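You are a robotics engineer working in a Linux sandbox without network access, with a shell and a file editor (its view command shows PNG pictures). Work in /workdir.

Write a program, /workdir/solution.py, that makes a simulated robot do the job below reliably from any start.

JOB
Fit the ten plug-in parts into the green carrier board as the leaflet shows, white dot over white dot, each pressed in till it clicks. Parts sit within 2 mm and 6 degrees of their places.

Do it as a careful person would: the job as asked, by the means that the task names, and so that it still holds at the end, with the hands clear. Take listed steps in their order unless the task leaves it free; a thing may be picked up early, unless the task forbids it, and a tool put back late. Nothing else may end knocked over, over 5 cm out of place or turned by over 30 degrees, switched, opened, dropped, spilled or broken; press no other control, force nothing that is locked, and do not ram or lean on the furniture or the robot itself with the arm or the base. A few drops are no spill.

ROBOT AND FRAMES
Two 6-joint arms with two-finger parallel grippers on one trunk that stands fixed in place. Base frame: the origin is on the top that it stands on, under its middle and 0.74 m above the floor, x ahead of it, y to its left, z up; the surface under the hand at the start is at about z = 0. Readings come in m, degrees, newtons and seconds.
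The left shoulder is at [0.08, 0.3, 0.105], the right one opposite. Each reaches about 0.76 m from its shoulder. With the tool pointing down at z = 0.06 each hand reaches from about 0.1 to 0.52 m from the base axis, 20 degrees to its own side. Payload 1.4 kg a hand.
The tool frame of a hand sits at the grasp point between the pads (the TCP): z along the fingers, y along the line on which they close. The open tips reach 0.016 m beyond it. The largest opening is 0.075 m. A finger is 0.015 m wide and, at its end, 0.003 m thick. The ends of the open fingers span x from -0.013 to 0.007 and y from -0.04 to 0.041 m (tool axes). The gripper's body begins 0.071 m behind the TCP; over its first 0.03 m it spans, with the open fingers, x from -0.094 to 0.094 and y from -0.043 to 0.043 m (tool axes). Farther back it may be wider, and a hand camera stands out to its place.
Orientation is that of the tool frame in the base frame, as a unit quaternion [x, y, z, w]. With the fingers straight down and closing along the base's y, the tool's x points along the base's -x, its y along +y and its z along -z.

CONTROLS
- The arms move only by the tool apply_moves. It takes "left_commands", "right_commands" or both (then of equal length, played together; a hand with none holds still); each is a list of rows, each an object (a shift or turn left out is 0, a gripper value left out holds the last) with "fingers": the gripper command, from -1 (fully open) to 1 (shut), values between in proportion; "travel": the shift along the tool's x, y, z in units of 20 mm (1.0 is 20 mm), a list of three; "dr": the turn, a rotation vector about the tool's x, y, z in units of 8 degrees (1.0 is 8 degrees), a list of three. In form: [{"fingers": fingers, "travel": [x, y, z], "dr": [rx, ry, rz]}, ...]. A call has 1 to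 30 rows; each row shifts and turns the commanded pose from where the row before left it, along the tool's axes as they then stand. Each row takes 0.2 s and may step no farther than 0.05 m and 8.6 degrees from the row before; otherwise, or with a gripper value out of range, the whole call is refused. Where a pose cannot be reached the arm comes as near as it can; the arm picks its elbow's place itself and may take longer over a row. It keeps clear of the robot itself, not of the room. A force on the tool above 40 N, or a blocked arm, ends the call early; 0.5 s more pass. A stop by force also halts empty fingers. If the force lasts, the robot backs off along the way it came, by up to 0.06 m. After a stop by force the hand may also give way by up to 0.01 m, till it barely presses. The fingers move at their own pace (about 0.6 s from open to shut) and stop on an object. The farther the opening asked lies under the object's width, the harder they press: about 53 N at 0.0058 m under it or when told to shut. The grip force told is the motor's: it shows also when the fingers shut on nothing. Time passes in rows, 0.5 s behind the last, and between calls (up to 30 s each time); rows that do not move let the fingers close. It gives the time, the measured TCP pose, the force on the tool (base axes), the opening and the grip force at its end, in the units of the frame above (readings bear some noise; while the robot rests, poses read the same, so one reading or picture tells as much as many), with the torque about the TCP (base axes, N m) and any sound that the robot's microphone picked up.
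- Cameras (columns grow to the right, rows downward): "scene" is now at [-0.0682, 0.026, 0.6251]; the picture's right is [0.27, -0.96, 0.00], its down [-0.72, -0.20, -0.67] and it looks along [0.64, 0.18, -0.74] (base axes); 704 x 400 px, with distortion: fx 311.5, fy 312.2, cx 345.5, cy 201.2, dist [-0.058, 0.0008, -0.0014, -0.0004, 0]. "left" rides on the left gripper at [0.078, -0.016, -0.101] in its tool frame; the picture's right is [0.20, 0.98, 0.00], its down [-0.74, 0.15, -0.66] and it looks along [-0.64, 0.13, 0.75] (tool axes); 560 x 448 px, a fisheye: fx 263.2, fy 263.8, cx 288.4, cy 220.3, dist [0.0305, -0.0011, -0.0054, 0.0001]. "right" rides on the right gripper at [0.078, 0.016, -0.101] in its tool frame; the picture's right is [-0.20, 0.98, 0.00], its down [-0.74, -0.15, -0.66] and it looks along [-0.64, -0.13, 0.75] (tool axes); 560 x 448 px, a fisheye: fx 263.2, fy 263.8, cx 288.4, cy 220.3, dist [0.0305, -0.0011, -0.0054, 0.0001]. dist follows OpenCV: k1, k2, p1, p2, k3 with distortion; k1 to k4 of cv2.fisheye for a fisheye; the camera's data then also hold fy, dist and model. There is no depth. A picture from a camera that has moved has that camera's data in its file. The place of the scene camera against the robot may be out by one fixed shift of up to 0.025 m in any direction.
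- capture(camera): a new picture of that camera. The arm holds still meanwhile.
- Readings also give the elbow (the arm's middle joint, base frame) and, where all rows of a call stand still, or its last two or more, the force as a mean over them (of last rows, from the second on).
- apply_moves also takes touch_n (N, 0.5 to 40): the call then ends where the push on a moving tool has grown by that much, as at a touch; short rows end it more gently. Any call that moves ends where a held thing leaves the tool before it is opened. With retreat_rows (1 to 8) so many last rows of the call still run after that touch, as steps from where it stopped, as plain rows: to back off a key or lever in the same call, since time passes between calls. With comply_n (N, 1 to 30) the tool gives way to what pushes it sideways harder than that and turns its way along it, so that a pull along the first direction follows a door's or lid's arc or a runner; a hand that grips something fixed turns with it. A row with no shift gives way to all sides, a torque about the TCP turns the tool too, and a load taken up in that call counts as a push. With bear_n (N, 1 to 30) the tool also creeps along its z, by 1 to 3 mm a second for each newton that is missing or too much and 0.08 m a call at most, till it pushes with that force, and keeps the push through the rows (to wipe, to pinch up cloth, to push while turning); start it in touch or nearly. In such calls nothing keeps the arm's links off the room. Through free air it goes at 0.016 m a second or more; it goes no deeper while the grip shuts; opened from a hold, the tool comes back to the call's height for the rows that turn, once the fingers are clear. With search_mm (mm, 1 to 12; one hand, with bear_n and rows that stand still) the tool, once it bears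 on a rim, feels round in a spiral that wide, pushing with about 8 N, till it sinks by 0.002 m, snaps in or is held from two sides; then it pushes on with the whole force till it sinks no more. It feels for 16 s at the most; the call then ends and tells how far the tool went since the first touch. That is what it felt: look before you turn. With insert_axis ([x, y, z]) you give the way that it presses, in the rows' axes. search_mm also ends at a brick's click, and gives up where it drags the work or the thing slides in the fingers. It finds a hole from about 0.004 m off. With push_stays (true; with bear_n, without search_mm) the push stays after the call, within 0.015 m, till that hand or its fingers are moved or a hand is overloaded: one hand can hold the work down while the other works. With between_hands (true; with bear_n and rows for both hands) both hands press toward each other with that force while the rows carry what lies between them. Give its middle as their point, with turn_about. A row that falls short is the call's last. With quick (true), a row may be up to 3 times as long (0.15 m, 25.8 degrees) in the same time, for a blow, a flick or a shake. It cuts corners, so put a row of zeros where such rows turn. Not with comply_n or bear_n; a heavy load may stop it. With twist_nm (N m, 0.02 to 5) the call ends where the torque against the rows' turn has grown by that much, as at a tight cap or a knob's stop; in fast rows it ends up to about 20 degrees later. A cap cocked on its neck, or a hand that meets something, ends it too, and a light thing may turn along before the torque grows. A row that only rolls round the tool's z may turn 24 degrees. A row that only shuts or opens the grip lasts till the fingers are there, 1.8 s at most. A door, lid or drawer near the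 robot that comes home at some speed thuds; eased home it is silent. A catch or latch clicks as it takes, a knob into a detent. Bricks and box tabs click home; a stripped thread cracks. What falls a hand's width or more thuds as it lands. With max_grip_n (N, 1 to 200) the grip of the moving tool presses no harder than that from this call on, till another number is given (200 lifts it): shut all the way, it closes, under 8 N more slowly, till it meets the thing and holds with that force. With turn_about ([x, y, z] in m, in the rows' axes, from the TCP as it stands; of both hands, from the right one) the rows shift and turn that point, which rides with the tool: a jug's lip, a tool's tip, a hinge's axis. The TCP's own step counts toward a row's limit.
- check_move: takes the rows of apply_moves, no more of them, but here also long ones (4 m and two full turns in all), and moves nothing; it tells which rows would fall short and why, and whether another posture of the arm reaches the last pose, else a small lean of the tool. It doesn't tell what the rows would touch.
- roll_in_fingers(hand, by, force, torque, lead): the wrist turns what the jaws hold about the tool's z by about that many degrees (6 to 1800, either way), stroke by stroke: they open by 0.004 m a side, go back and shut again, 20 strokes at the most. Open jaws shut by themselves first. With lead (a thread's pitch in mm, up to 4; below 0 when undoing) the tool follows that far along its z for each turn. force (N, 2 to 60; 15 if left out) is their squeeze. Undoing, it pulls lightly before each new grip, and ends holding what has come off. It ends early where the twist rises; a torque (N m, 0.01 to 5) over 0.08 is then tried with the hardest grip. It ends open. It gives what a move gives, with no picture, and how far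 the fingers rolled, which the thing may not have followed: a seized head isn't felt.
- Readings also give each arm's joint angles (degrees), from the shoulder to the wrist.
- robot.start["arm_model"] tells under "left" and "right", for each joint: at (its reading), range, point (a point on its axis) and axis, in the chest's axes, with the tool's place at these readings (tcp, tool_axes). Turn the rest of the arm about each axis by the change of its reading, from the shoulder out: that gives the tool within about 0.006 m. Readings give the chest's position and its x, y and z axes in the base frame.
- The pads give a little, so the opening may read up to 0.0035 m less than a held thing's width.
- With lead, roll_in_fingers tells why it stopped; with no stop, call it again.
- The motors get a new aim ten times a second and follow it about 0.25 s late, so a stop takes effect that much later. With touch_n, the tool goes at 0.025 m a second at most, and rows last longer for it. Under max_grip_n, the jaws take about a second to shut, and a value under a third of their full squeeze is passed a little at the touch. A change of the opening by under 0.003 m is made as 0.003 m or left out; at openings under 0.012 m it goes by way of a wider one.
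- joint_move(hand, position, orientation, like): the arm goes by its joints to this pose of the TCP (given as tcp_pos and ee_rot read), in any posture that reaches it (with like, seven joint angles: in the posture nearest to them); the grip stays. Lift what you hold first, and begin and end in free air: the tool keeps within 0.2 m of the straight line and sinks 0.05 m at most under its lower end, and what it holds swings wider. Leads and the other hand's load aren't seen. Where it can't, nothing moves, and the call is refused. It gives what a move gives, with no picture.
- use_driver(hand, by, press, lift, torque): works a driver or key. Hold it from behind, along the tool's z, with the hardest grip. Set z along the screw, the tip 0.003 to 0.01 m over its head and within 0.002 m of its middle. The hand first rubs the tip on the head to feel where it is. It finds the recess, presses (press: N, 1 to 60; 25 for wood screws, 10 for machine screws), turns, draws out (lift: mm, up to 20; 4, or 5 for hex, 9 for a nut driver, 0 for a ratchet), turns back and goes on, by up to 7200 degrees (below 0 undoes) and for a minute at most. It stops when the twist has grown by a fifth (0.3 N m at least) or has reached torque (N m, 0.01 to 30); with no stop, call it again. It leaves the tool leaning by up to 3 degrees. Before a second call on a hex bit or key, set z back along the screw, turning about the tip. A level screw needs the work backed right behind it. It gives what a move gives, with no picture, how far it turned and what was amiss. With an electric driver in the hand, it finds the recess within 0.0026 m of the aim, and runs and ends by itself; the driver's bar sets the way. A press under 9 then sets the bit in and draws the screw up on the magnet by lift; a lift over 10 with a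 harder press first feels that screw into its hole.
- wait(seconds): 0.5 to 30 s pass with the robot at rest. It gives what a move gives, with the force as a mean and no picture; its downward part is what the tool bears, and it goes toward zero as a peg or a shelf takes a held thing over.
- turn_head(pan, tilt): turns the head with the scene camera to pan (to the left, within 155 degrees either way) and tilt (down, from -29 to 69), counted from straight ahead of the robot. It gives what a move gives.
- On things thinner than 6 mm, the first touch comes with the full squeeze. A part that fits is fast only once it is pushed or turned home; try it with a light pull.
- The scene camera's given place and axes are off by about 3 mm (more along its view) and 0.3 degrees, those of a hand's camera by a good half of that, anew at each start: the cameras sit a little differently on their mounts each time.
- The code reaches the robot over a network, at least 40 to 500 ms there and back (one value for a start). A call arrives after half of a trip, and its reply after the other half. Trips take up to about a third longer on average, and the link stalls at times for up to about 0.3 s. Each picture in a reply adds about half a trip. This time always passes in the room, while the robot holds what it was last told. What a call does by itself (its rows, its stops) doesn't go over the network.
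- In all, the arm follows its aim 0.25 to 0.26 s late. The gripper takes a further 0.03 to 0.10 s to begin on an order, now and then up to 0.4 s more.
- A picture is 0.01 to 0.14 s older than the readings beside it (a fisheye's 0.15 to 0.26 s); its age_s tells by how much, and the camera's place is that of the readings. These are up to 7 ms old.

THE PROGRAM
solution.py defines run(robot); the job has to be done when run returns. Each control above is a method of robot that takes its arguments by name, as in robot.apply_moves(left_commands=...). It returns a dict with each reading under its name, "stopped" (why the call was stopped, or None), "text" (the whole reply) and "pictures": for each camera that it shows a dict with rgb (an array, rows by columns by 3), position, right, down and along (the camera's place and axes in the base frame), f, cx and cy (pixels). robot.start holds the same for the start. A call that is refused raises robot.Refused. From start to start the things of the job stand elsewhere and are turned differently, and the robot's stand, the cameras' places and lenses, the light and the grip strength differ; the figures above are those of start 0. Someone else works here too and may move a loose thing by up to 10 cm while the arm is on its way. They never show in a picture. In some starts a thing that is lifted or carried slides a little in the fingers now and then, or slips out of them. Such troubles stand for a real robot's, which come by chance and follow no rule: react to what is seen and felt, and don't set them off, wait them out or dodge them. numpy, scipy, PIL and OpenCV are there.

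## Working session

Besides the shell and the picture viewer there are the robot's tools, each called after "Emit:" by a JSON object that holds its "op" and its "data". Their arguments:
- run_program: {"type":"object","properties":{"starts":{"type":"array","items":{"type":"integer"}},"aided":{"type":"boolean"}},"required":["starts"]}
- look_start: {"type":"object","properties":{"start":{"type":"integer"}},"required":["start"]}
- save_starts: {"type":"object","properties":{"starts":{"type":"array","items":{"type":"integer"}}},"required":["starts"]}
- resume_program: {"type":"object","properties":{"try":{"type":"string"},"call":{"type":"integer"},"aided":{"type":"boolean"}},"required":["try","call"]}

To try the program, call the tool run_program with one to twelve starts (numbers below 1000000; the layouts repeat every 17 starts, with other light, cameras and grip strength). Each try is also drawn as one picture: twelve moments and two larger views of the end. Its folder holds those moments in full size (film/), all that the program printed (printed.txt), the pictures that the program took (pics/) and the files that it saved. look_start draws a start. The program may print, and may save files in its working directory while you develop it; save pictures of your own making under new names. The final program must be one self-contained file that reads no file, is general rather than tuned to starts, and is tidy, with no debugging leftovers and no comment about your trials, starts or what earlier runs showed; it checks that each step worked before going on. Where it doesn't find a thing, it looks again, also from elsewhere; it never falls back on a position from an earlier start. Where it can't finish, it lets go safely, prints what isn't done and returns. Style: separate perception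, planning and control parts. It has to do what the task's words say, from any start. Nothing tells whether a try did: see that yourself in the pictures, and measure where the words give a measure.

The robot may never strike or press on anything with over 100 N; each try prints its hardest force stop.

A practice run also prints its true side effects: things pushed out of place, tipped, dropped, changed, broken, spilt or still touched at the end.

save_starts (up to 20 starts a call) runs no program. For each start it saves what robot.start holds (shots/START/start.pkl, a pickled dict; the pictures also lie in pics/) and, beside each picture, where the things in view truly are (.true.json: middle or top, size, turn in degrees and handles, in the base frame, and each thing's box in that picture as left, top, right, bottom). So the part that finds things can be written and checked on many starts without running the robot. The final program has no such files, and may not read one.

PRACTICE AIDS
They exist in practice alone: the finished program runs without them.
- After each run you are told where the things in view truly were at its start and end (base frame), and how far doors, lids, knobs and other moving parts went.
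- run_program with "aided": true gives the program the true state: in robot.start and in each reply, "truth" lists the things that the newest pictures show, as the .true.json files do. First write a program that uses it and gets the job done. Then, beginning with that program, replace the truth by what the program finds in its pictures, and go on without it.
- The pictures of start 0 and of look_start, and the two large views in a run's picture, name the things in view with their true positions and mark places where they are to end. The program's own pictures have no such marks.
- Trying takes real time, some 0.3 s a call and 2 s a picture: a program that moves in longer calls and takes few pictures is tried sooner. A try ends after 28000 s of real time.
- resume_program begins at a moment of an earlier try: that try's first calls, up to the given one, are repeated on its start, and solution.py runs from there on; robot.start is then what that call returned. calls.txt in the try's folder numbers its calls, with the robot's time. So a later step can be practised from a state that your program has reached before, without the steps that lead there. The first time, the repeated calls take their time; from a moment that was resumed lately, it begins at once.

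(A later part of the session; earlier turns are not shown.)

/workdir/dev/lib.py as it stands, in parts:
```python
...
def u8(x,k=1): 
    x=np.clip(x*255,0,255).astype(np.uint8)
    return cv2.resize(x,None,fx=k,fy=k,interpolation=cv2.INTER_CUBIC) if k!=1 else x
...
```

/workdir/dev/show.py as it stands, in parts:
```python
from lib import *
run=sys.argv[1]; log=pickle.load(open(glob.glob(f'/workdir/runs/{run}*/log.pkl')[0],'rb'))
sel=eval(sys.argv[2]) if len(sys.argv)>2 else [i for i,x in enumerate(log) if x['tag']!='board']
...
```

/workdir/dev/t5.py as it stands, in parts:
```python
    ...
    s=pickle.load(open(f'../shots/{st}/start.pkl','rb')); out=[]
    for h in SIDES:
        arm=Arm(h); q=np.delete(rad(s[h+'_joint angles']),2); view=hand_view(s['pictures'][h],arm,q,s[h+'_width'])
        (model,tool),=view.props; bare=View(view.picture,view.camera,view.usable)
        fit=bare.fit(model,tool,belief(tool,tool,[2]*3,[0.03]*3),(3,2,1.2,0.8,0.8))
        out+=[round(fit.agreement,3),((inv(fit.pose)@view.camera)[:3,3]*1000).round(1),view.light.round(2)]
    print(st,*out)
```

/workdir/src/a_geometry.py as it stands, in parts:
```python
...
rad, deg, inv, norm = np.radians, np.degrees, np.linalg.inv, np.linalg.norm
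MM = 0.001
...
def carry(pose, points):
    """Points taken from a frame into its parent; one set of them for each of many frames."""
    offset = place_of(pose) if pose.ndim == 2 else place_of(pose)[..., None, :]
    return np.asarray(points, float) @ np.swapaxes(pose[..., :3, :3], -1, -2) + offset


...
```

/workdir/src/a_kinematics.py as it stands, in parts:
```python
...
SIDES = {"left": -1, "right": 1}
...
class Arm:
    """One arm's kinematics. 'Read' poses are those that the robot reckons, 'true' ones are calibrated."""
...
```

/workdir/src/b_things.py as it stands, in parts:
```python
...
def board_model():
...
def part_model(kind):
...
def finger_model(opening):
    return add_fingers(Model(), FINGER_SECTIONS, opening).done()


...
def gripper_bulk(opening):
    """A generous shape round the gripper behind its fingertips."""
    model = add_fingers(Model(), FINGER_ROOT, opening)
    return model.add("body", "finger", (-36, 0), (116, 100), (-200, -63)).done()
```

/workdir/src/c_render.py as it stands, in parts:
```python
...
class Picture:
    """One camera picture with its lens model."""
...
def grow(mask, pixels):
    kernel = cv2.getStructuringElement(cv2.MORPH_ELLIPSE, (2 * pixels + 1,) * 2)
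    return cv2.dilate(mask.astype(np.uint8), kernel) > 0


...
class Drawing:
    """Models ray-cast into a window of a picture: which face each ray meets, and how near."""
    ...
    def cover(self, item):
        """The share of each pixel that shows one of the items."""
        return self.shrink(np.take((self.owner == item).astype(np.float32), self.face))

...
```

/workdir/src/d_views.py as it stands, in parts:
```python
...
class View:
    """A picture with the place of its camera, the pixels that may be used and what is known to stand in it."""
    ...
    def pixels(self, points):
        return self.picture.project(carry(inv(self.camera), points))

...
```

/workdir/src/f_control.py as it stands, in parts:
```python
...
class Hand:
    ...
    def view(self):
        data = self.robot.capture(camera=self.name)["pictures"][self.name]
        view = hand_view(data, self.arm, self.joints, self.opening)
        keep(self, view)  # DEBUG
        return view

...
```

View /workdir/runs/012_start6/film.png

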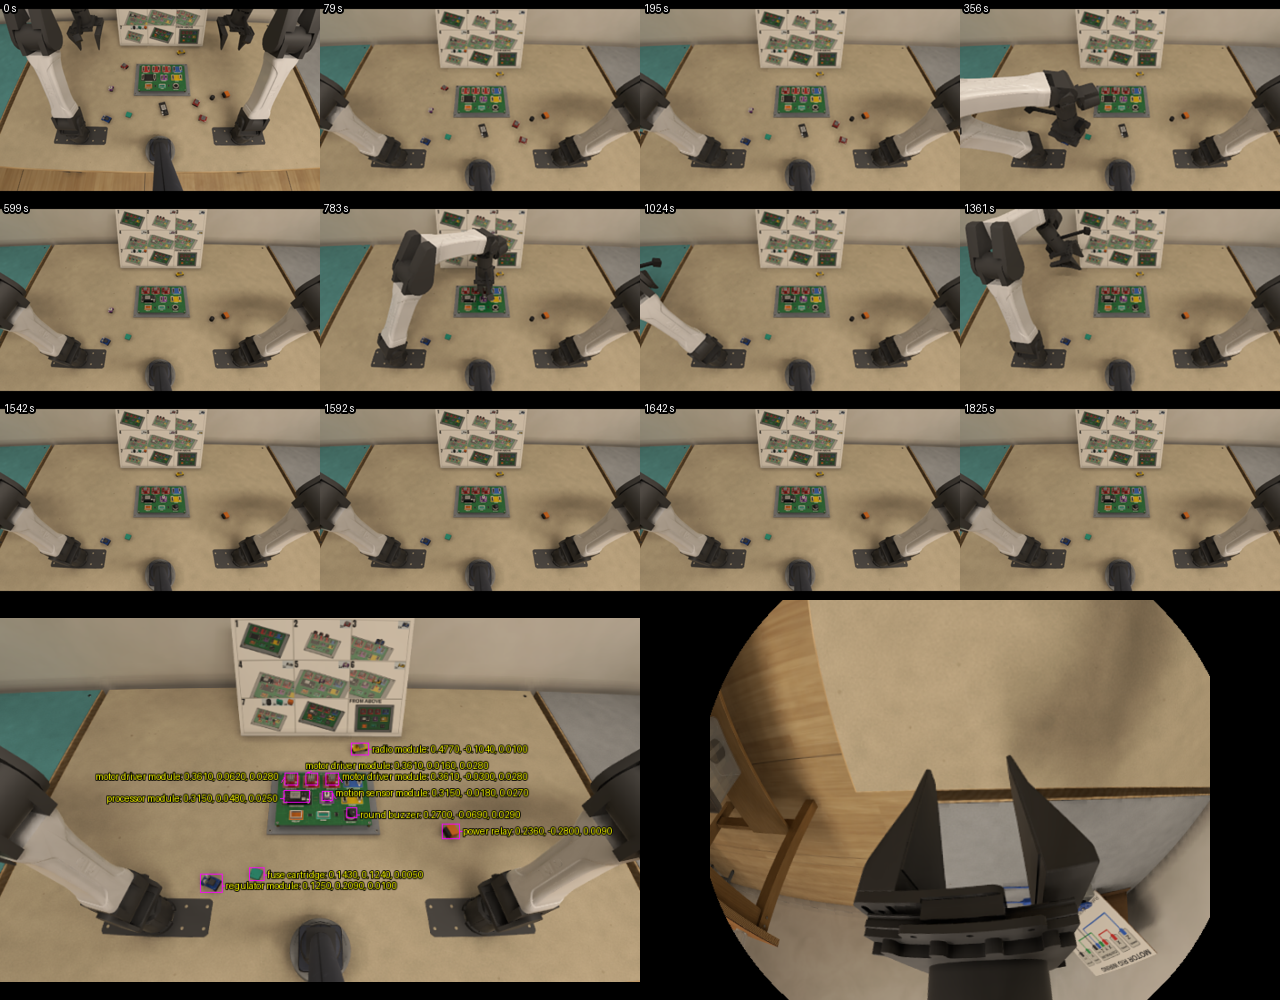

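```bash
cd /workdir; sed -n 150,420p runs/012_start6/printed.txt | cut -c1-250 | grep -v "=====" | head -170
```

```text
[206 503s]    seen exactly processor 0.46 [ 24.  -10.9  34.4] y146.8  [('pro', 0.46, 147), ('pro', 0.454, 89), ('pro', 0.446, -91), ('pro', 0.444, -26), ('pro', 0.402, -38)] | vs truth [-285.  -60.    9.] yaw 170 tilt 91/0
[206 503s] SETBACK the part isn't where it was seen
[210 517s] scene [('sens', [259.0, 211.0]), ('rela', [229.0, -277.0]), ('buzz', [216.0, -218.0]), ('fuse', [136.0, 123.0]), ('regu', [113.0, 210.0]), ('proc?', [39.0, -0.0])]
[210 517s]    no plan
[213 530s]    seen exactly processor 0.44 [20.6  8.9 32.1] y90.2  [('pro', 0.439, 90), ('pro', 0.436, -90), ('pro', 0.37, -51), ('pro', 0.37, -84), ('pro', 0.256, 106)] | vs truth [-294.  -39.    1.] yaw -99 tilt 179/0
[213 530s] SETBACK the part isn't where it was seen
[217 545s] scene [('sens', [259.0, 211.0]), ('rela', [229.0, -277.0]), ('buzz', [216.0, -218.0]), ('fuse', [136.0, 123.0]), ('regu', [113.0, 210.0]), ('proc?', [39.0, 2.0])]
[217 545s]    no plan
[220 557s]    seen exactly processor 0.46 [ 22.  -13.7  29. ] y-90.9  [('pro', 0.457, -91), ('pro', 0.444, 89), ('pro', 0.427, -89), ('pro', 0.417, -44), ('pro', 0.411, -91)] | vs truth [-293.  -62.   -2.] yaw 28 tilt 179/0
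[220 557s] SETBACK the part isn't where it was seen
[224 572s] scene [('sens', [259.0, 211.0]), ('rela', [229.0, -277.0]), ('buzz', [216.0, -218.0]), ('fuse', [136.0, 123.0]), ('regu', [113.0, 210.0]), ('proc?', [39.0, 0.0])]
[224 572s]    no plan
[227 584s]    seen exactly processor 0.45 [ 21.4 -17.9  35.2] y-115.4  [('pro', 0.451, -115), ('pro', 0.449, -91), ('pro', 0.445, 89), ('pro', 0.345, 85), ('pro', 0.328, 127)] | vs truth [-288.  -68.   10.] yaw 158 tilt 90/0
[227 584s] SETBACK the part isn't where it was seen
[231 598s] scene [('sens', [259.0, 211.0]), ('rela', [229.0, -277.0]), ('buzz', [216.0, -218.0]), ('fuse', [136.0, 123.0]), ('regu', [113.0, 210.0]), ('proc?', [39.0, 0.0])]
[231 598s]    no plan
[234 610s]    seen exactly processor 0.46 [ 21.6 -13.   28.9] y-91.3  [('pro', 0.459, -91), ('pro', 0.444, 89), ('pro', 0.438, -90), ('pro', 0.423, -92), ('pro', 0.299, -64)] | vs truth [-293.  -61.   -2.] yaw 29 tilt 179/0
[234 610s] SETBACK the part isn't where it was seen
[238 625s] scene [('sens', [259.0, 211.0]), ('rela', [229.0, -277.0]), ('buzz', [216.0, -218.0]), ('fuse', [136.0, 123.0]), ('regu', [113.0, 210.0]), ('proc?', [39.0, 0.0])]
[238 625s]    no plan
[241 637s]    seen exactly processor 0.45 [ 21.3 -12.8  30.1] y-91.4  [('pro', 0.452, -91), ('pro', 0.442, 88), ('pro', 0.408, -93), ('pro', 0.352, 136), ('pro', 0.321, 137)] | vs truth [-294.  -61.   -1.] yaw 37 tilt 179/0
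[241 637s] SETBACK the part isn't where it was seen
[245 651s] scene [('sens', [259.0, 211.0]), ('rela', [229.0, -277.0]), ('buzz', [216.0, -218.0]), ('fuse', [136.0, 123.0]), ('regu', [113.0, 210.0]), ('proc?', [39.0, 0.0])]
[245 651s]    no plan
[248 663s]    seen exactly processor 0.44 [19.6 -9.9 30.2] y89.1  [('pro', 0.438, 89), ('pro', 0.433, -22), ('pro', 0.425, -91), ('pro', 0.411, -91), ('pro', 0.385, -39)] | vs truth [-295.  -58.   -1.] yaw 65 tilt 179/0
[248 663s] SETBACK the part isn't where it was seen
[252 677s] scene [('sens', [259.0, 211.0]), ('rela', [229.0, -277.0]), ('buzz', [216.0, -218.0]), ('fuse', [136.0, 123.0]), ('regu', [113.0, 210.0]), ('proc?', [39.0, 0.0])]
[252 677s]    no plan
[255 689s]    seen exactly processor 0.47 [ 21.7 -11.   26.9] y88.7  [('pro', 0.474, 89), ('pro', 0.462, -91), ('pro', 0.421, -60), ('pro', 0.372, 141), ('pro', 0.338, 130)] | vs truth [-293.  -59.   -4.] yaw 54 tilt 180/0
[255 689s] SETBACK the part isn't where it was seen
[259 704s] scene [('sens', [259.0, 211.0]), ('rela', [229.0, -277.0]), ('buzz', [216.0, -218.0]), ('fuse', [136.0, 123.0]), ('regu', [113.0, 210.0]), ('proc?', [39.0, -0.0])]
[259 704s]    no plan
[262 716s]    seen exactly processor 0.45 [20.   8.6 33.2] y90.5  [('pro', 0.445, 90), ('pro', 0.442, -90), ('pro', 0.386, -138), ('pro', 0.383, -75), ('pro', 0.226, 106)] | vs truth [-295.  -39.    2.] yaw -94 tilt 179/0
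[262 716s] SETBACK the part isn't where it was seen
[262 716s]    plan left 1 w 9.50 pitch 0 cant 0 final
[267 739s]    seen exactly sensor 0.79 [252.3 213.4  -0.4] y172.6 whole [('sen', 0.792, 173)] | vs truth [-12.   3.  -1.] yaw 2 tilt 1/0
[267 739s]    plan left 1 w 9.50 pitch 0 cant 0 final
[271 744s]    grasped w 9.00 off [-0.1  0.9 -0.3 -0.  -0.2 -0.2]
[273 746s]    in hand 0.95 [-1.2  0.3  0.9  0.   0.6 -0.5] | vs truth [-11.   2.  -2.] yaw 2 tilt 1/1
[277 757s]    socket b 0.93 [-0.5  0.8 -1.1] p 0.91 [-0.  -0.1  0.5  0.3  0.9  0.1] OFF [ 0.5 -2.1 13.7 -0.6 -0.  -0.3]
[282 765s]    call left 8 {'bear_n': 5} [309.5 -18.3  50.2] F [2.6, -3.7, 6.2] w 9.00 
[283 765s]    socket b 0.93 [-0.4  0.5 -1.7] p 0.92 [ 0.2 -0.2  0.  -0.2  1.  -0.1] OFF [ 3.9  3.2  6.1  0.8 -0.5  0.1]
[284 782s]    call left 10 {'bear_n': 28, 'search_mm': 3} [308.9 -19.6  48.8] F [0.1, 1.7, 12.5] w 9.00 the left tool went since the first touch: [0.0001, -0.0005, -0.0001]
[285 786s]    call left 12 {'bear_n': 28} [308.5 -19.6  46.6] F [2.1, 0.6, 26.1] w 9.00 
[286 786s]    socket b 0.93 [ 0.5 -0.3 -5.2] p 0.93 [ 0.1 -0.3  0.1 -0.4  0.5  0.2] OFF [ 5.1  3.3  6.1  1.5 -2.1 -0.3]
[287 788s]    call left 3 {'bear_n': 1} [308.4 -19.5  48.1] F [-5.6, 7.9, 12.2] w 9.00 
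[291 792s]    socket b 0.93 [-0.8 -0.1 -1. ] p 0.94 [-0.4 -0.2  0.3 -0.4  1.6  0.3] OFF [ 0.9  0.5 14.9 -1.5  0.4 -0.3]
[296 800s]    call left 8 {'bear_n': 5} [307.4 -15.5  49.4] F [4.8, -5.8, 4.2] w 9.00 
[297 800s]    socket b 0.93 [ 0.2  0.3 -1.1] p 0.92 [ 0.2 -0.2 -0.3 -0.2  1.1 -0.5] OFF [ 0.6  1.5  5.   1.  -0.6  1. ]
[298 808s]    call left 10 {'bear_n': 28, 'search_mm': 3} [305.1 -14.1  44.2] F [-0.5, 0.9, 0.4] w 9.00 the left tool went since the first touch: [-0.0005, 0.0006, -0.0011] | heard: snap | stopped in row 10 (left hand): it sank and bears again, or is
[299 808s]    socket b 0.92 [ 0.  -0.6 -1.3] p 0.91 [ 0.4 -0.2 -0.1 -0.1  0.9 -0.2] OFF [-0.   0.3 -0.1  2.1 -2.   0.6]
[300 810s]    call left 3 {'bear_n': 1} [305.4 -14.3  43.9] F [1.8, -0.8, 3.5] w 9.00 
[308 826s] scene [('rela', [229.0, -277.0]), ('buzz', [216.0, -218.0]), ('fuse', [136.0, 123.0]), ('regu', [113.0, 210.0]), ('proc?', [39.0, 0.0])]
[311 834s]    seen relay 0.60 [463.5 -92.1   0. ] y105.0   | vs truth [228. 188.   4.] yaw 88 tilt 0/90
[323 874s]    seen relay 0.48 [ 125.  -481.9    9. ] y-15.0   | vs truth [-114. -214.    0.] yaw -32 tilt 90/90
[325 880s]    seen relay 0.27 [ 233.9 -278.1    0. ] y15.0 whole  | vs truth [-2.  2.  4.] yaw -2 tilt 0/90
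[339 931s]    seen buzzer 0.50 [ 21.5 -42.3   9. ] y165.0   | vs truth [-197.  186.    0.] yaw -5 tilt 90/0
[342 939s]    seen fuse 0.08 [ 243.4 -121.6    0. ] y0.0   | vs truth [ 100. -246.    5.] yaw -72 tilt 0/90
[352 970s]    seen fuse 0.84 [134.6 126.9  -0. ] y165.0 whole  | vs truth [-8.  3.  5.] yaw 93 tilt 0/90
[355 980s]    seen processor 0.56 [ 348.1 -659.5    0. ] y0.0   | vs truth [  33. -707.  -19.] yaw 90 tilt 0/0
[355 980s]    seen regulator 0.02 [ 364.7 -701.5    0. ] y165.0   | vs truth [ 240. -910.   -0.] yaw 98 tilt 0/0
[358 991s]    seen relay 0.78 [ 126.7 -234.1    9. ] y-135.0   | vs truth [-118.   55.    0.] yaw -152 tilt 90/90
[366 1016s]    seen processor 0.34 [155.  174.2   0. ] y-75.0   | vs truth [-160.  126.  -19.] yaw 15 tilt 0/0
[372 1040s]    seen processor 0.89 [110. 204.   0.] y60.0   | vs truth [-205.  156.  -19.] yaw 150 tilt 0/0
[374 1045s]    plan right 0 w 18.00 pitch 0 cant 0 final
[378 1059s]    seen exactly buzzer 0.97 [ 216.6 -219.    -4.3] y2.6 whole [('buz', 0.969, 3), ('buz', 0.823, -131)] | vs truth [-4.  1. -5.] yaw 13 tilt 1/0
[378 1059s]    seen buzzer 0.79 [  33.4 -458.4    9. ] y-165.0   | vs truth [-190. -230.    0.] yaw -5 tilt 90/0
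[378 1059s]    plan right 0 w 18.00 pitch 0 cant 0 final
[380 1064s]    seen exactly buzzer 0.96 [ 215.5 -219.    -4.1] y-1.5 whole [('buz', 0.958, -2), ('buz', 0.834, 167), ('buz', 0.831, -13), ('buz', 0.651, 74), ('buz', 0.645, -106)] | vs truth [-6.  1. -5.] yaw 8 tilt 0/0
[380 1064s]    plan right 1 w 18.00 pitch 0 cant 0 final
[383 1078s]    seen exactly buzzer 0.97 [ 216.6 -217.    -3.7] y27.7 whole [('buz', 0.968, 28), ('buz', 0.833, -13), ('buz', 0.832, 167)] | vs truth [-4.  3. -4.] yaw 8 tilt 0/0
[383 1078s]    plan right 1 w 18.00 pitch 0 cant 0 final
[385 1082s]    seen exactly buzzer 0.96 [ 216. -217.   -4.] y94.2 whole [('buz', 0.96, 94), ('buz', 0.833, 17), ('buz', 0.832, -164), ('buz', 0.617, -67), ('buz', 0.616, 112)] | vs truth [-5.  3. -4.] yaw 14 tilt 0/0
[385 1082s]    plan right 0 w 18.00 pitch 0 cant 0 final
[387 1089s]    seen exactly buzzer 0.98 [ 217.2 -218.7   -3.8] y74.2 whole [('buz', 0.977, 74), ('buz', 0.859, -101), ('buz', 0.854, 80), ('buz', 0.645, 167), ('buz', 0.64, -13)] | vs truth [-4.  1. -4.] yaw -6 tilt 0/0
[387 1089s]    plan right 0 w 18.00 pitch 0 cant 0 final
[393 1098s]    grasped w 16.50 off [ 2.2 -0.6  0.4 -0.  -0.3 -0.4]
[395 1099s]    in hand 0.96 [ 0.3 -0.6 -0.1 -0.2 -1.2 -0.9] | vs truth [-4.  1. -4.] yaw -5 tilt 1/0
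[398 1106s]    socket b 0.92 [ 0.8 -0.4 -0. ] p 0.94 [-1.1  0.1  0.2  0.6  3.6 -0.1] OFF [-2.6 -3.3 16.4  2.4  0.7 -0.4]
[403 1114s]    call right 8 {'bear_n': 5} [265.6 -65.2  45.7] F [2.9, 4.5, 4.7] w 16.50 
[404 1114s]    socket b 0.86 [ 1.1 -0.1 -0.4] p 0.89 [ 3.7  1.1 -1.3  1.  -2.8 -0.4] OFF [-0.9  1.5  2.9 -6.7  0.7  0.1]
[405 1118s]    call right 12 {'bear_n': 28} [264.4 -67.1  43.1] F [1.4, 3.1, 26.4] w 16.50 
[406 1118s]    socket b 0.85 [ 2.9 -1.  -3.8] p 0.87 [ 3.8  0.9 -1.   0.8 -3.   0. ] OFF [-1.   1.2  2.5 -8.9  0.9 -0.2]
[407 1120s]    call right 3 {'bear_n': 1} [265.  -65.5  44.8] F [-2.8, -2.9, 12.1] w 16.50 
[411 1124s]    socket b 0.91 [ 1.7 -1.3 -0.4] p 0.94 [ 0.8  0.4 -2.8  0.2  5.8  0.3] OFF [ 0.2  2.4 16.9  5.1  0.5 -0.3]
[416 1132s]    call right 8 {'bear_n': 5} [263.7 -65.6  45.7] F [0.7, 3.0, 7.0] w 16.50 
[417 1132s]    socket b 0.85 [ 2.1  0.9 -0.5] p 0.88 [ 2.5  0.4 -3.8  0.4  0.5 -0.2] OFF [ 0.9  2.4  5.3 -4.7  0.4  0.6]
[418 1150s]    call right 10 {'bear_n': 28, 'search_mm': 3} [262.1 -64.3  45.1] F [-3.0, -5.8, 9.7] w 16.50 the right tool went since the first touch: [0.0, -0.0002, 0.0]
[419 1153s]    call right 12 {'bear_n': 28} [261.  -65.4  42.4] F [1.9, 1.3, 27.1] w 16.50 
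[420 1153s]    socket b 0.85 [ 1.6 -2.2 -4.4] p 0.89 [ 4.8  0.3 -1.9  0.2 -5.6  0.1] OFF [ 0.    0.    0.   -0.2   0.02  0.  ]
[421 1155s]    call right 3 {'bear_n': 1} [262.1 -64.2  44.9] F [-1.0, -3.0, 13.3] w 16.50 
[425 1159s]    socket b 0.91 [ 2.  -1.1 -0.3] p 0.96 [-0.2  0.4 -1.6  1.   5.9 -0.2] OFF [ 0.2  1.  16.   5.2  1.1  0.2]
[430 1167s]    call right 8 {'bear_n': 5} [264.  -66.1  45.5] F [1.8, 2.3, 6.6] w 16.50 
[431 1167s]    socket b 0.84 [ 2.   0.6 -0.5] p 0.89 [ 4.3  0.3 -1.2  0.2 -4.6  0.1] OFF [  0.6   1.8   2.3 -10.4  -0.2  -0.1]
[432 1171s]    call right 12 {'bear_n': 28} [262.3 -67.5  42.5] F [-0.7, 2.8, 26.2] w 16.50 
[433 1171s]    socket b 0.83 [ 3.3 -0.9 -4.1] p 0.89 [ 4.6  0.3 -1.4  0.3 -4.9  0. ] OFF [ 0.    0.    0.   -0.21  0.   -0.  ]
[434 1173s]    call right 3 {'bear_n': 1} [263.4 -66.3  44.6] F [-2.3, -1.7, 13.3] w 16.50 
[438 1177s]    socket b 0.91 [ 1.7 -1.  -0.4] p 0.96 [-0.1  0.3 -1.9  0.1  6.6  0.2] OFF [-0.3  1.5 15.7  5.8  0.  -0.1]
[443 1185s]    call right 8 {'bear_n': 5} [266.8 -60.8  45. ] F [2.4, 2.4, 6.1] w 16.50 
[444 1185s]    socket b 0.88 [ 0.4 -0.4 -0.6] p 0.90 [ 0.01  0.   -0.01  0.01 -0.22 -0.  ] OFF [-0.    0.    0.01 -0.34  0.02  0.01]
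[445 1203s]    call right 10 {'bear_n': 28, 'search_mm': 3} [266.3 -60.9  44.2] F [-0.1, -3.1, 11.6] w 16.50 the right tool went since the first touch: [0.0001, -0.0001, -0.0001]
[446 1206s]    call right 12 {'bear_n': 28} [265.6 -61.   42.2] F [-1.0, -1.8, 28.5] w 16.50 
[447 1206s]    socket b 0.87 [ 0.4 -1.8 -3.3] p 0.89 [ 10.9   0.7 -10.9   0.5 -10.7  -0.2] OFF [-0.    0.    0.01 -0.35  0.04  0.01]
[448 1208s]    call right 3 {'bear_n': 1} [265.9 -60.9  43.6] F [-3.9, -6.6, 13.3] w 16.50 
[452 1213s] SETBACK the part doesn't go in
[452 1213s]    plan right 0 w 18.00 pitch 1 cant 0 final
[454 1218s]    seen relay 0.79 [  69.7 -429.7    9. ] y0.0   | vs truth [-166. -162.    0.] yaw -17 tilt 90/90
[454 1218s] SETBACK the part isn't where it was seen
[458 1228s] scene [('rela', [234.0, -278.0]), ('fuse', [135.0, 127.0]), ('regu', [113.0, 210.0]), ('proc?', [39.0, 0.0]), ('rela?', [70.0, -442.0]), ('proc?', [110.0, 204.0]), ('proc?', [348.0, -659.0]), ('rela?', [464.0, -92.0])]
[471 1274s]    seen relay 0.49 [ 126.9 -483.     9. ] y-15.0   | vs truth [-112. -215.    0.] yaw -32 tilt 90/90
[478 1293s]    seen relay 0.71 [ 129.1 -233.4    9. ] y-135.0   | vs truth [-116.   55.   -0.] yaw -152 tilt 90/90
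[491 1337s]    seen regulator 0.01 [ 366.5 -700.2    0. ] y165.0   | vs truth [ 242. -909.   -0.] yaw 98 tilt 0/0
[496 1356s]    seen buzzer 0.51 [ 21.7 -41.3   9. ] y165.0   | vs truth [-246.   36.  -20.] yaw 6 tilt 90/32
[512 1412s]    seen processor 0.34 [154.2 174.8   0. ] y-75.0   | vs truth [-161.  127.  -19.] yaw 15 tilt 0/0
[515 1422s]    seen processor 0.84 [ 56.7 647.1   0. ] y-165.0   | vs truth [-258.  599.  -19.] yaw -75 tilt 0/0
[522 1442s]    seen processor 0.89 [112.8 205.3   0. ] y-105.0   | vs truth [-202.  157.  -19.] yaw -15 tilt 0/0
[522 1442s]    plan right 0 w 24.00 pitch 0 cant 0 final
[527 1460s]    seen exactly relay 0.81 [ 227.6 -265.3    7.5] y18.0 whole [('rel', 0.808, 18), ('rel', 0.687, 17), ('rel', 0.681, -163), ('rel', 0.503, 33), ('rel', 0.49, 105)] | vs truth [-5.  3. -1.] yaw 1 tilt 90/90
[527 1460s]    plan right 18 w 24.00 pitch -36 cant 0 [ 320. -240.    0.] y60.0 up [0. 0. 1.]
[529 1465s]    seen exactly relay 0.43 [ 231.5 -279.8   -2.3] y17.0 whole [('rel', 0.432, 17), ('rel', 0.37, 18), ('rel', 0.17, 102), ('rel', 0.063, 158)] | vs truth [-5.  0.  1.] yaw -0 tilt 0/90
[529 1465s] SETBACK the part isn't where it was seen
[532 1475s] scene [('rela', [229.0, -276.0]), ('fuse', [135.0, 127.0]), ('proc?', [113.0, 205.0]), ('proc?', [39.0, 0.0]), ('proc?', [57.0, 647.0]), ('regu', [113.0, 210.0]), ('rela?', [464.0, -92.0]), ('proc?', [348.0, -659.0]), ('proc?', [110.0, 20
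[532 1475s]    plan right 18 w 24.00 pitch -36 cant 0 [ 320. -240.    0.] y60.0 up [0. 0. 1.]
[534 1482s]    seen exactly relay 0.43 [ 231.3 -279.1   -2.3] y-163.6 whole [('rel', 0.435, -164), ('rel', 0.432, 17), ('rel', 0.227, 101)] | vs truth [-5.  1.  1.] yaw 179 tilt 0/90
[534 1482s] SETBACK the part isn't where it was seen
[537 1491s] scene [('rela', [229.0, -276.0]), ('fuse', [135.0, 127.0]), ('proc?', [113.0, 205.0]), ('proc?', [39.0, 0.0]), ('proc?', [57.0, 647.0]), ('regu', [113.0, 210.0]), ('rela?', [464.0, -92.0]), ('proc?', [348.0, -659.0]), ('proc?', [110.0, 20
[537 1491s]    plan right 18 w 24.00 pitch -36 cant 0 [ 320. -240.    0.] y60.0 up [0. 0. 1.]
[539 1499s]    seen exactly relay 0.43 [ 231.3 -279.3   -2.1] y17.0 whole [('rel', 0.433, 17), ('rel', 0.367, 18), ('rel', 0.22, 102), ('rel', 0.109, 152)] | vs truth [-5.  1.  1.] yaw -0 tilt 0/90
[539 1499s] SETBACK the part isn't where it was seen
[542 1508s] scene [('rela', [229.0, -276.0]), ('fuse', [135.0, 127.0]), ('regu', [113.0, 210.0]), ('proc?', [39.0, 0.0]), ('proc?', [113.0, 205.0]), ('proc?', [57.0, 647.0]), ('rela?', [464.0, -92.0]), ('proc?', [348.0, -659.0]), ('proc?', [110.0, 20
[542 1508s]    plan right 18 w 24.00 pitch -36 cant 0 [ 320. -240.    0.] y60.0 up [0. 0. 1.]
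[544 1516s]    seen exactly relay 0.43 [ 231.3 -279.1   -2.4] y17.3 whole [('rel', 0.432, 17), ('rel', 0.406, 18), ('rel', 0.218, 102), ('rel', 0.105, 156)] | vs truth [-5.  1.  1.] yaw 0 tilt 0/90
[544 1516s] SETBACK the part isn't where it was seen
[547 1525s] scene [('rela', [229.0, -276.0]), ('fuse', [135.0, 127.0]), ('regu', [113.0, 210.0]), ('proc?', [39.0, 0.0]), ('proc?', [113.0, 205.0]), ('proc?', [57.0, 647.0]), ('rela?', [464.0, -92.0]), ('proc?', [348.0, -659.0]), ('proc?', [110.0, 20
[547 1525s]    plan right 18 w 24.00 pitch -36 cant 0 [ 320. -240.    0.] y60.0 up [0. 0. 1.]
[549 1532s]    seen exactly relay 0.45 [ 231.5 -279.2   -1.7] y17.4 whole [('rel', 0.454, 17), ('rel', 0.235, 101), ('rel', 0.128, 48), ('rel', 0.122, 152)] | vs truth [-5.  1.  2.] yaw 0 tilt 0/90
[549 1532s] SETBACK the part isn't where it was seen
[552 1541s] scene [('rela', [229.0, -276.0]), ('fuse', [135.0, 127.0]), ('regu', [113.0, 210.0]), ('proc?', [39.0, 0.0]), ('proc?', [113.0, 205.0]), ('proc?', [57.0, 647.0]), ('rela?', [464.0, -92.0]), ('proc?', [348.0, -659.0]), ('proc?', [110.0, 20
[552 1541s]    plan right 18 w 24.00 pitch -36 cant 0 [ 320. -240.    0.] y60.0 up [0. 0. 1.]
[554 1549s]    seen exactly relay 0.44 [ 231.2 -279.1   -2.5] y17.6 whole [('rel', 0.438, 18), ('rel', 0.241, 101), ('rel', 0.126, 156)] | vs truth [-5.  1.  1.] yaw 1 tilt 0/90
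[554 1549s] SETBACK the part isn't where it was seen
[557 1558s] scene [('rela', [229.0, -276.0]), ('fuse', [135.0, 127.0]), ('regu', [113.0, 210.0]), ('proc?', [39.0, 0.0]), ('proc?', [113.0, 205.0]), ('proc?', [57.0, 647.0]), ('rela?', [464.0, -92.0]), ('proc?', [348.0, -659.0]), ('proc?', [110.0, 20
[557 1558s]    plan right 18 w 24.00 pitch -36 cant 0 [ 320. -240.    0.] y60.0 up [0. 0. 1.]
[559 1566s]    seen exactly relay 0.44 [ 231.2 -279.7   -2.2] y17.2 whole [('rel', 0.441, 17), ('rel', 0.412, 18), ('rel', 0.238, 101), ('rel', 0.123, 155)] | vs truth [-5.  0.  1.] yaw 0 tilt 0/90
[559 1566s] SETBACK the part isn't where it was seen
[562 1575s] scene [('rela', [229.0, -276.0]), ('fuse', [135.0, 127.0]), ('regu', [113.0, 210.0]), ('proc?', [39.0, 0.0]), ('proc?', [113.0, 205.0]), ('proc?', [57.0, 647.0]), ('rela?', [464.0, -92.0]), ('proc?', [348.0, -659.0]), ('proc?', [110.0, 20
[562 1575s]    plan right 18 w 24.00 pitch -36 cant 0 [ 320. -240.    0.] y60.0 up [0. 0. 1.]
[564 1582s]    seen exactly relay 0.44 [ 231.5 -279.1   -2.2] y17.2 whole [('rel', 0.435, 17), ('rel', 0.366, 18), ('rel', 0.22, 102), ('rel', 0.109, 153)] | vs truth [-4.  1.  1.] yaw 0 tilt 0/90
[564 1582s] SETBACK the part isn't where it was seen
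[567 1592s] scene [('rela', [229.0, -276.0]), ('fuse', [135.0, 127.0]), ('proc?', [113.0, 205.0]), ('proc?', [39.0, 0.0]), ('regu', [113.0, 210.0]), ('proc?', [57.0, 647.0]), ('rela?', [464.0, -92.0]), ('proc?', [348.0, -659.0]), ('proc?', [110.0, 20
[567 1592s]    plan right 18 w 24.00 pitch -36 cant 0 [ 320. -240.    0.] y60.0 up [0. 0. 1.]
[569 1599s]    seen exactly relay 0.43 [ 231.2 -279.2   -2.8] y17.6 whole [('rel', 0.426, 18), ('rel', 0.222, 102), ('rel', 0.1, 154)] | vs truth [-5.  1.  1.] yaw 1 tilt 0/90
[569 1599s] SETBACK the part isn't where it was seen
[572 1608s] scene [('rela', [229.0, -276.0]), ('fuse', [135.0, 127.0]), ('regu', [113.0, 210.0]), ('proc?', [39.0, 0.0]), ('proc?', [113.0, 205.0]), ('proc?', [57.0, 647.0]), ('rela?', [464.0, -92.0]), ('proc?', [348.0, -659.0]), ('proc?', [110.0, 20
[572 1608s]    plan right 18 w 24.00 pitch -36 cant 0 [ 320. -240.    0.] y60.0 up [0. 0. 1.]
[574 1616s]    seen exactly relay 0.42 [ 231.6 -279.2   -2.1] y17.5 whole [('rel', 0.419, 17), ('rel', 0.233, 101), ('rel', 0.137, 41), ('rel', 0.103, 154)] | vs truth [-4.  1.  1.] yaw 0 tilt 0/90
[574 1616s] SETBACK the part isn't where it was seen
[577 1625s] scene [('rela', [229.0, -276.0]), ('fuse', [135.0, 127.0]), ('regu', [113.0, 210.0]), ('proc?', [39.0, 0.0]), ('proc?', [113.0, 205.0]), ('proc?', [57.0, 647.0]), ('rela?', [464.0, -92.0]), ('proc?', [348.0, -659.0]), ('proc?', [110.0, 20
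[577 1625s]    plan right 18 w 24.00 pitch -36 cant 0 [ 320. -240.    0.] y60.0 up [0. 0. 1.]
[579 1633s]    seen exactly relay 0.43 [ 231.4 -279.1   -2.6] y17.0 whole [('rel', 0.428, 17), ('rel', 0.398, 18), ('rel', 0.231, 102), ('rel', 0.114, 158)] | vs truth [-5.  1.  1.] yaw 0 tilt 0/90
[579 1633s] SETBACK the part isn't where it was seen
[582 1642s] scene [('rela', [229.0, -276.0]), ('fuse', [135.0, 127.0]), ('proc?', [113.0, 205.0]), ('proc?', [39.0, 0.0]), ('regu', [113.0, 210.0]), ('proc?', [57.0, 647.0]), ('rela?', [464.0, -92.0]), ('proc?', [348.0, -659.0]), ('proc?', [110.0, 20
[582 1642s]    plan right 18 w 24.00 pitch -36 cant 0 [ 320. -240.    0.] y60.0 up [0. 0. 1.]
[584 1650s]    seen exactly relay 0.43 [ 231.1 -279.2   -3. ] y-163.4 whole [('rel', 0.431, -163), ('rel', 0.43, 17), ('rel', 0.228, 102)] | vs truth [-5.  1.  1.] yaw 180 tilt 0/90
[584 1650s] SETBACK the part isn't where it was seen
[584 1650s]    plan left 1 w 22.00 pitch 0 cant 0 final
[588 1668s]    seen exactly fuse 0.82 [125.  127.3   4.3] y72.4 whole [('fus', 0.818, 72), ('fus', 0.727, -109), ('fus', 0.708, -14), ('fus', 0.68, 159), ('fus', 0.508, 35)] | vs truth [-9.  0. -1.] yaw 0 tilt 91/90
[588 1668s]    plan left 12 w 22.00 pitch -1 cant 0 [275.  231.3   5. ] y150.0 up [0. 1. 0.]
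[590 1675s]    seen exactly fuse 0.56 [125.3 127.2   8.1] y73.2 whole [('fus', 0.555, 73), ('fus', 0.48, 58), ('fus', 0.465, 102), ('fus', 0.402, 160)] | vs truth [-17.   3.  13.] yaw 1 tilt 2/90
[590 1675s]    plan left 0 w 22.00 pitch -2 cant 0 final
```

```bash
cd /workdir; cat dev/lib.py; ls runs/012_start6 | head; ls runs/012_start6/pics | head -8; head -c 600 runs/012_start6/calls.txt; grep -n "^5[0-9] \|^17[0-5] " runs/012_start6/calls.txt | cut -c1-200
```

```text
import os; os.environ.setdefault("OPENBLAS_NUM_THREADS","1")
import sys, glob, pickle, time, json
sys.path.insert(0,'/workdir/dev')
for _f in sorted(glob.glob('/workdir/src/*.py')): exec(compile(open(_f).read(),_f,'exec'))
from base import sheet,label,zoom
np.set_printoptions(precision=3, suppress=True, linewidth=170)
def pics(run): return [x for x in pickle.load(open(f'/workdir/runs/{run}/log.pkl','rb')) if x[0]=='pic']
def u8(x,k=1): 
    x=np.clip(x*255,0,255).astype(np.uint8)
    return cv2.resize(x,None,fx=k,fy=k,interpolation=cv2.INTER_CUBIC) if k!=1 else x
SC=np.r_[[1000]*3,[57.296]*3]
NAMES={'motor driver module':'driver','regulator module':'regulator','processor module':'processor','motion sensor module':'sensor','radio module':'radio','power relay':'relay','fuse cartridge':'fuse','round buzzer':'buzzer'}
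calls.txt
film
film.png
log.pkl
pics
printed.txt
solution.py
000_left.json
000_left.png
000_right.json
000_right.png
000_scene.json
000_scene.png
008_scene.json
008_scene.png
1 0.9 s joint_move
2 6.3 s apply_moves
3 7.3 s joint_move
4 12.7 s apply_moves
5 14.2 s turn_head
6 14.5 s capture
7 23.0 s apply_moves
8 24.1 s apply_moves
9 24.4 s capture
10 31.0 s apply_moves
11 31.2 s capture
12 35.7 s apply_moves
13 36.0 s capture
14 42.3 s apply_moves
15 42.6 s capture
16 49.9 s apply_moves
17 55.5 s apply_moves
18 55.8 s capture
19 63.0 s apply_moves
20 63.3 s capture
21 73.2 s apply_moves
22 78.6 s apply_moves
23 85.4 s apply_moves
24 87.0 s apply_moves
25 87.3 s capture
26 93.6 s apply_moves
27 94.0 s capture
28 101.5 s apply_moves
29 101.8 s capture
30 109.2 s apply50:50 164.7 s apply_moves
51:51 165.0 s capture
52:52 167.6 s apply_moves
53:53 168.8 s apply_moves
54:54 170.0 s apply_moves
55:55 171.2 s apply_moves
56:56 173.6 s apply_moves
57:57 173.9 s capture
58:58 178.3 s apply_moves
59:59 178.5 s capture
170:170 398.3 s apply_moves
171:171 399.5 s apply_moves
172:172 401.9 s apply_moves
173:173 402.2 s capture
174:174 419.8 s apply_moves
175:175 423.0 s apply_moves
```

```bash
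cd /workdir; cat >> dev/lib.py <<'E'

def load(run):
    run=glob.glob(f'/workdir/runs/{run}*')[0]
    L=pickle.load(open(run+'/log.pkl','rb'))
    for e in L['log']: e['run']=run
    return L
def entry(L,n): return next(e for e in L['log'] if e['n']==n)
def view_of(e):
    d=dict(e['data']); 
    f=[p for p in (f"{e['run']}/pics/{e['n']+k:03d}_{e['h']}.png" for k in (0,)) if os.path.exists(p)]
    d['rgb']=cv2.imread(f[0])[...,::-1]
    arm=Arm(e['h']); arm.mount=e['mount']
    pic=Picture(d); op=round(max(e['opening'],0)/MM,1)
    bulk = Drawing(pic, [(gripper_bulk(round(op)), inv(arm.mount))], (0, 0, *pic.size), 1)
    return View(pic,e['camera'],pic.valid & ~grow(bulk.cover(0) > 0, 3),[(finger_model(op),e['tool'])])
def overlay(view,items,centre,half=60,k=4,only=None):
    c=view.pixels(centre).round().astype(int); c=np.clip(c,half,np.array(view.picture.size)-half)
    w=(c[0]-half,c[1]-half,c[0]+half,c[1]+half)
    img=u8(view.picture.rgb[w[1]:w[3],w[0]:w[2]],k).copy(); raw=img.copy()
    d=Drawing(view.picture,[(m,inv(view.camera)@p) for m,p in items],w,k)
    f=d.face; own=d.owner[f]
    for i,col in enumerate([(0,255,0),(255,255,0),(255,0,255),(0,255,255)][:only or 4]):
        g=np.where(own==i,f,0); e=np.zeros(f.shape,bool); e[1:]|=g[1:]!=g[:-1]; e[:,1:]|=g[:,1:]!=g[:,:-1]
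        img[e]=(0.4*img[e]+0.6*np.array(col)).astype(np.uint8)
    return raw,img
def save(name,rows):
    W=max(sum(i.shape[1] for i in r) for r in rows)
    out=np.vstack([np.pad(np.hstack(r),((0,0),(0,W-sum(i.shape[1] for i in r)),(0,0))) for r in rows])
    cv2.imwrite(f'/workdir/tmp/{name}.png',out[...,::-1])
def lab(img,t): cv2.putText(img,str(t),(4,16),0,0.55,(255,255,255),1,cv2.LINE_AA); return img
E
mkdir -p tmp; cat > dev/ov.py <<'E'
from lib import *
L=load(sys.argv[1]); rows=[[],[]]
half=int(os.environ.get('H',55))
for n in map(int,sys.argv[2:]):
    e=entry(L,n); v=view_of(e)
    items=[]
    if e.get('pose') is not None: items.append((part_model(e['kind']),e['pose'])); c=carry(e['pose'],part_model(e['kind']).middle)
    else: c=carry(e['tool'],(0,0,0.025))
    items+=v.props+[(board_model(),e.get('board',e['wboard']))]
    a,b=overlay(v,items,c,half,max(1,round(200/half)))
    rows[0].append(lab(a,n)); rows[1].append(b)
save('ov',rows)
E
ls runs/012_start6/pics | sed -n 8,30p | tr '\n' ' '; python dev/ov.py 012 48 51 57 59
```

```text
008_scene.png 012_right.json 012_right.png 015_right.json 015_right.png 017_right.json 017_right.png 021_right.json 021_right.png 026_right.json 026_right.png 029_right.json 029_right.png 037_left.json 037_left.png 040_left.json 040_left.png 043_left.json 043_left.png 047_left.json 047_left.png 050_left.json 050_left.png Traceback (most recent call last):
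  File "/workdir/dev/ov.py", line 5, in <module>
    e=entry(L,n); v=view_of(e)
                    ~~~~~~~^^^
  File "/workdir/dev/lib.py", line 23, in view_of
    d['rgb']=cv2.imread(f[0])[...,::-1]
                        ~^^^
IndexError: list index out of range
```

```bash
cd /workdir; ls runs/012_start6/pics | grep png | tr '\n' ' ' | cut -c1-900; echo; grep capture runs/012_start6/calls.txt | cut -d' ' -f1 | tr '\n' ' ' | cut -c1-400; echo; ls runs/012_start6/pics | grep -c png; grep -c capture runs/012_start6/calls.txt
```

```text
000_left.png 000_right.png 000_scene.png 008_scene.png 012_right.png 015_right.png 017_right.png 021_right.png 026_right.png 029_right.png 037_left.png 040_left.png 043_left.png 047_left.png 050_left.png 052_left.png 056_left.png 060_left.png 067_left.png 070_left.png 077_left.png 080_left.png 085_left.png 092_right.png 101_right.png 105_right.png 111_right.png 114_right.png 118_right.png 122_right.png 128_right.png 132_right.png 138_right.png 140_right.png 145_right.png 151_scene.png 154_left.png 159_scene.png 162_left.png 190_left.png 198_left.png 201_left.png 208_left.png 212_left.png 217_left.png 221_left.png 223_left.png 229_left.png 233_scene.png 236_right.png 241_scene.png 244_left.png 249_scene.png 252_right.png 256_scene.png 259_left.png 263_scene.png 266_left.png 270_scene.png 273_left.png 277_scene.png 280_left.png 284_scene.png 287_left.png 291_scene.png 294_left.png 298_scen

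6 9 11 13 15 18 20 25 27 29 32 34 36 39 42 48 51 57 59 63 69 77 80 86 88 92 95 101 104 110 112 116 121 124 128 131 156 164 167 173 176 181 185 187 192 196 199 203 206 210 213 217 220 224 227 231 234 238 241 245 248 252 255 259 262 267 273 277 283 286 291 297 299 303 308 311 313 318 323 325 329 334 339 342 344 346 349 352 355 358 361 363 366 369 372 374 378 380 383 385 387 395 398 404 406 411 417 4

178
175
```

```bash
cd /workdir; python - <<'E'
p='dev/lib.py'; s=open(p).read()
s=s.replace("    for e in L['log']: e['run']=run\n","""    for h in SIDES:
        fs=sorted((f for f in glob.glob(f'{run}/pics/*_{h}.png') if not os.path.basename(f).startswith('000')),key=lambda f:int(os.path.basename(f).split('_')[0]))
        es=[e for e in L['log'] if e['h']==h]
        for e,f in zip(es[::-1],fs[::-1]) if len(fs)==len(es) else zip(es,fs): e['file']=f
""")
s=s.replace("""    f=[p for p in (f"{e['run']}/pics/{e['n']+k:03d}_{e['h']}.png" for k in (0,)) if os.path.exists(p)]
    d['rgb']=cv2.imread(f[0])[...,::-1]""","""    d['rgb']=cv2.imread(e['file'])[...,::-1]""")
open(p,'w').write(s)
E
python dev/ov.py 012 48 51 57 59
```

```text
(no output)
```

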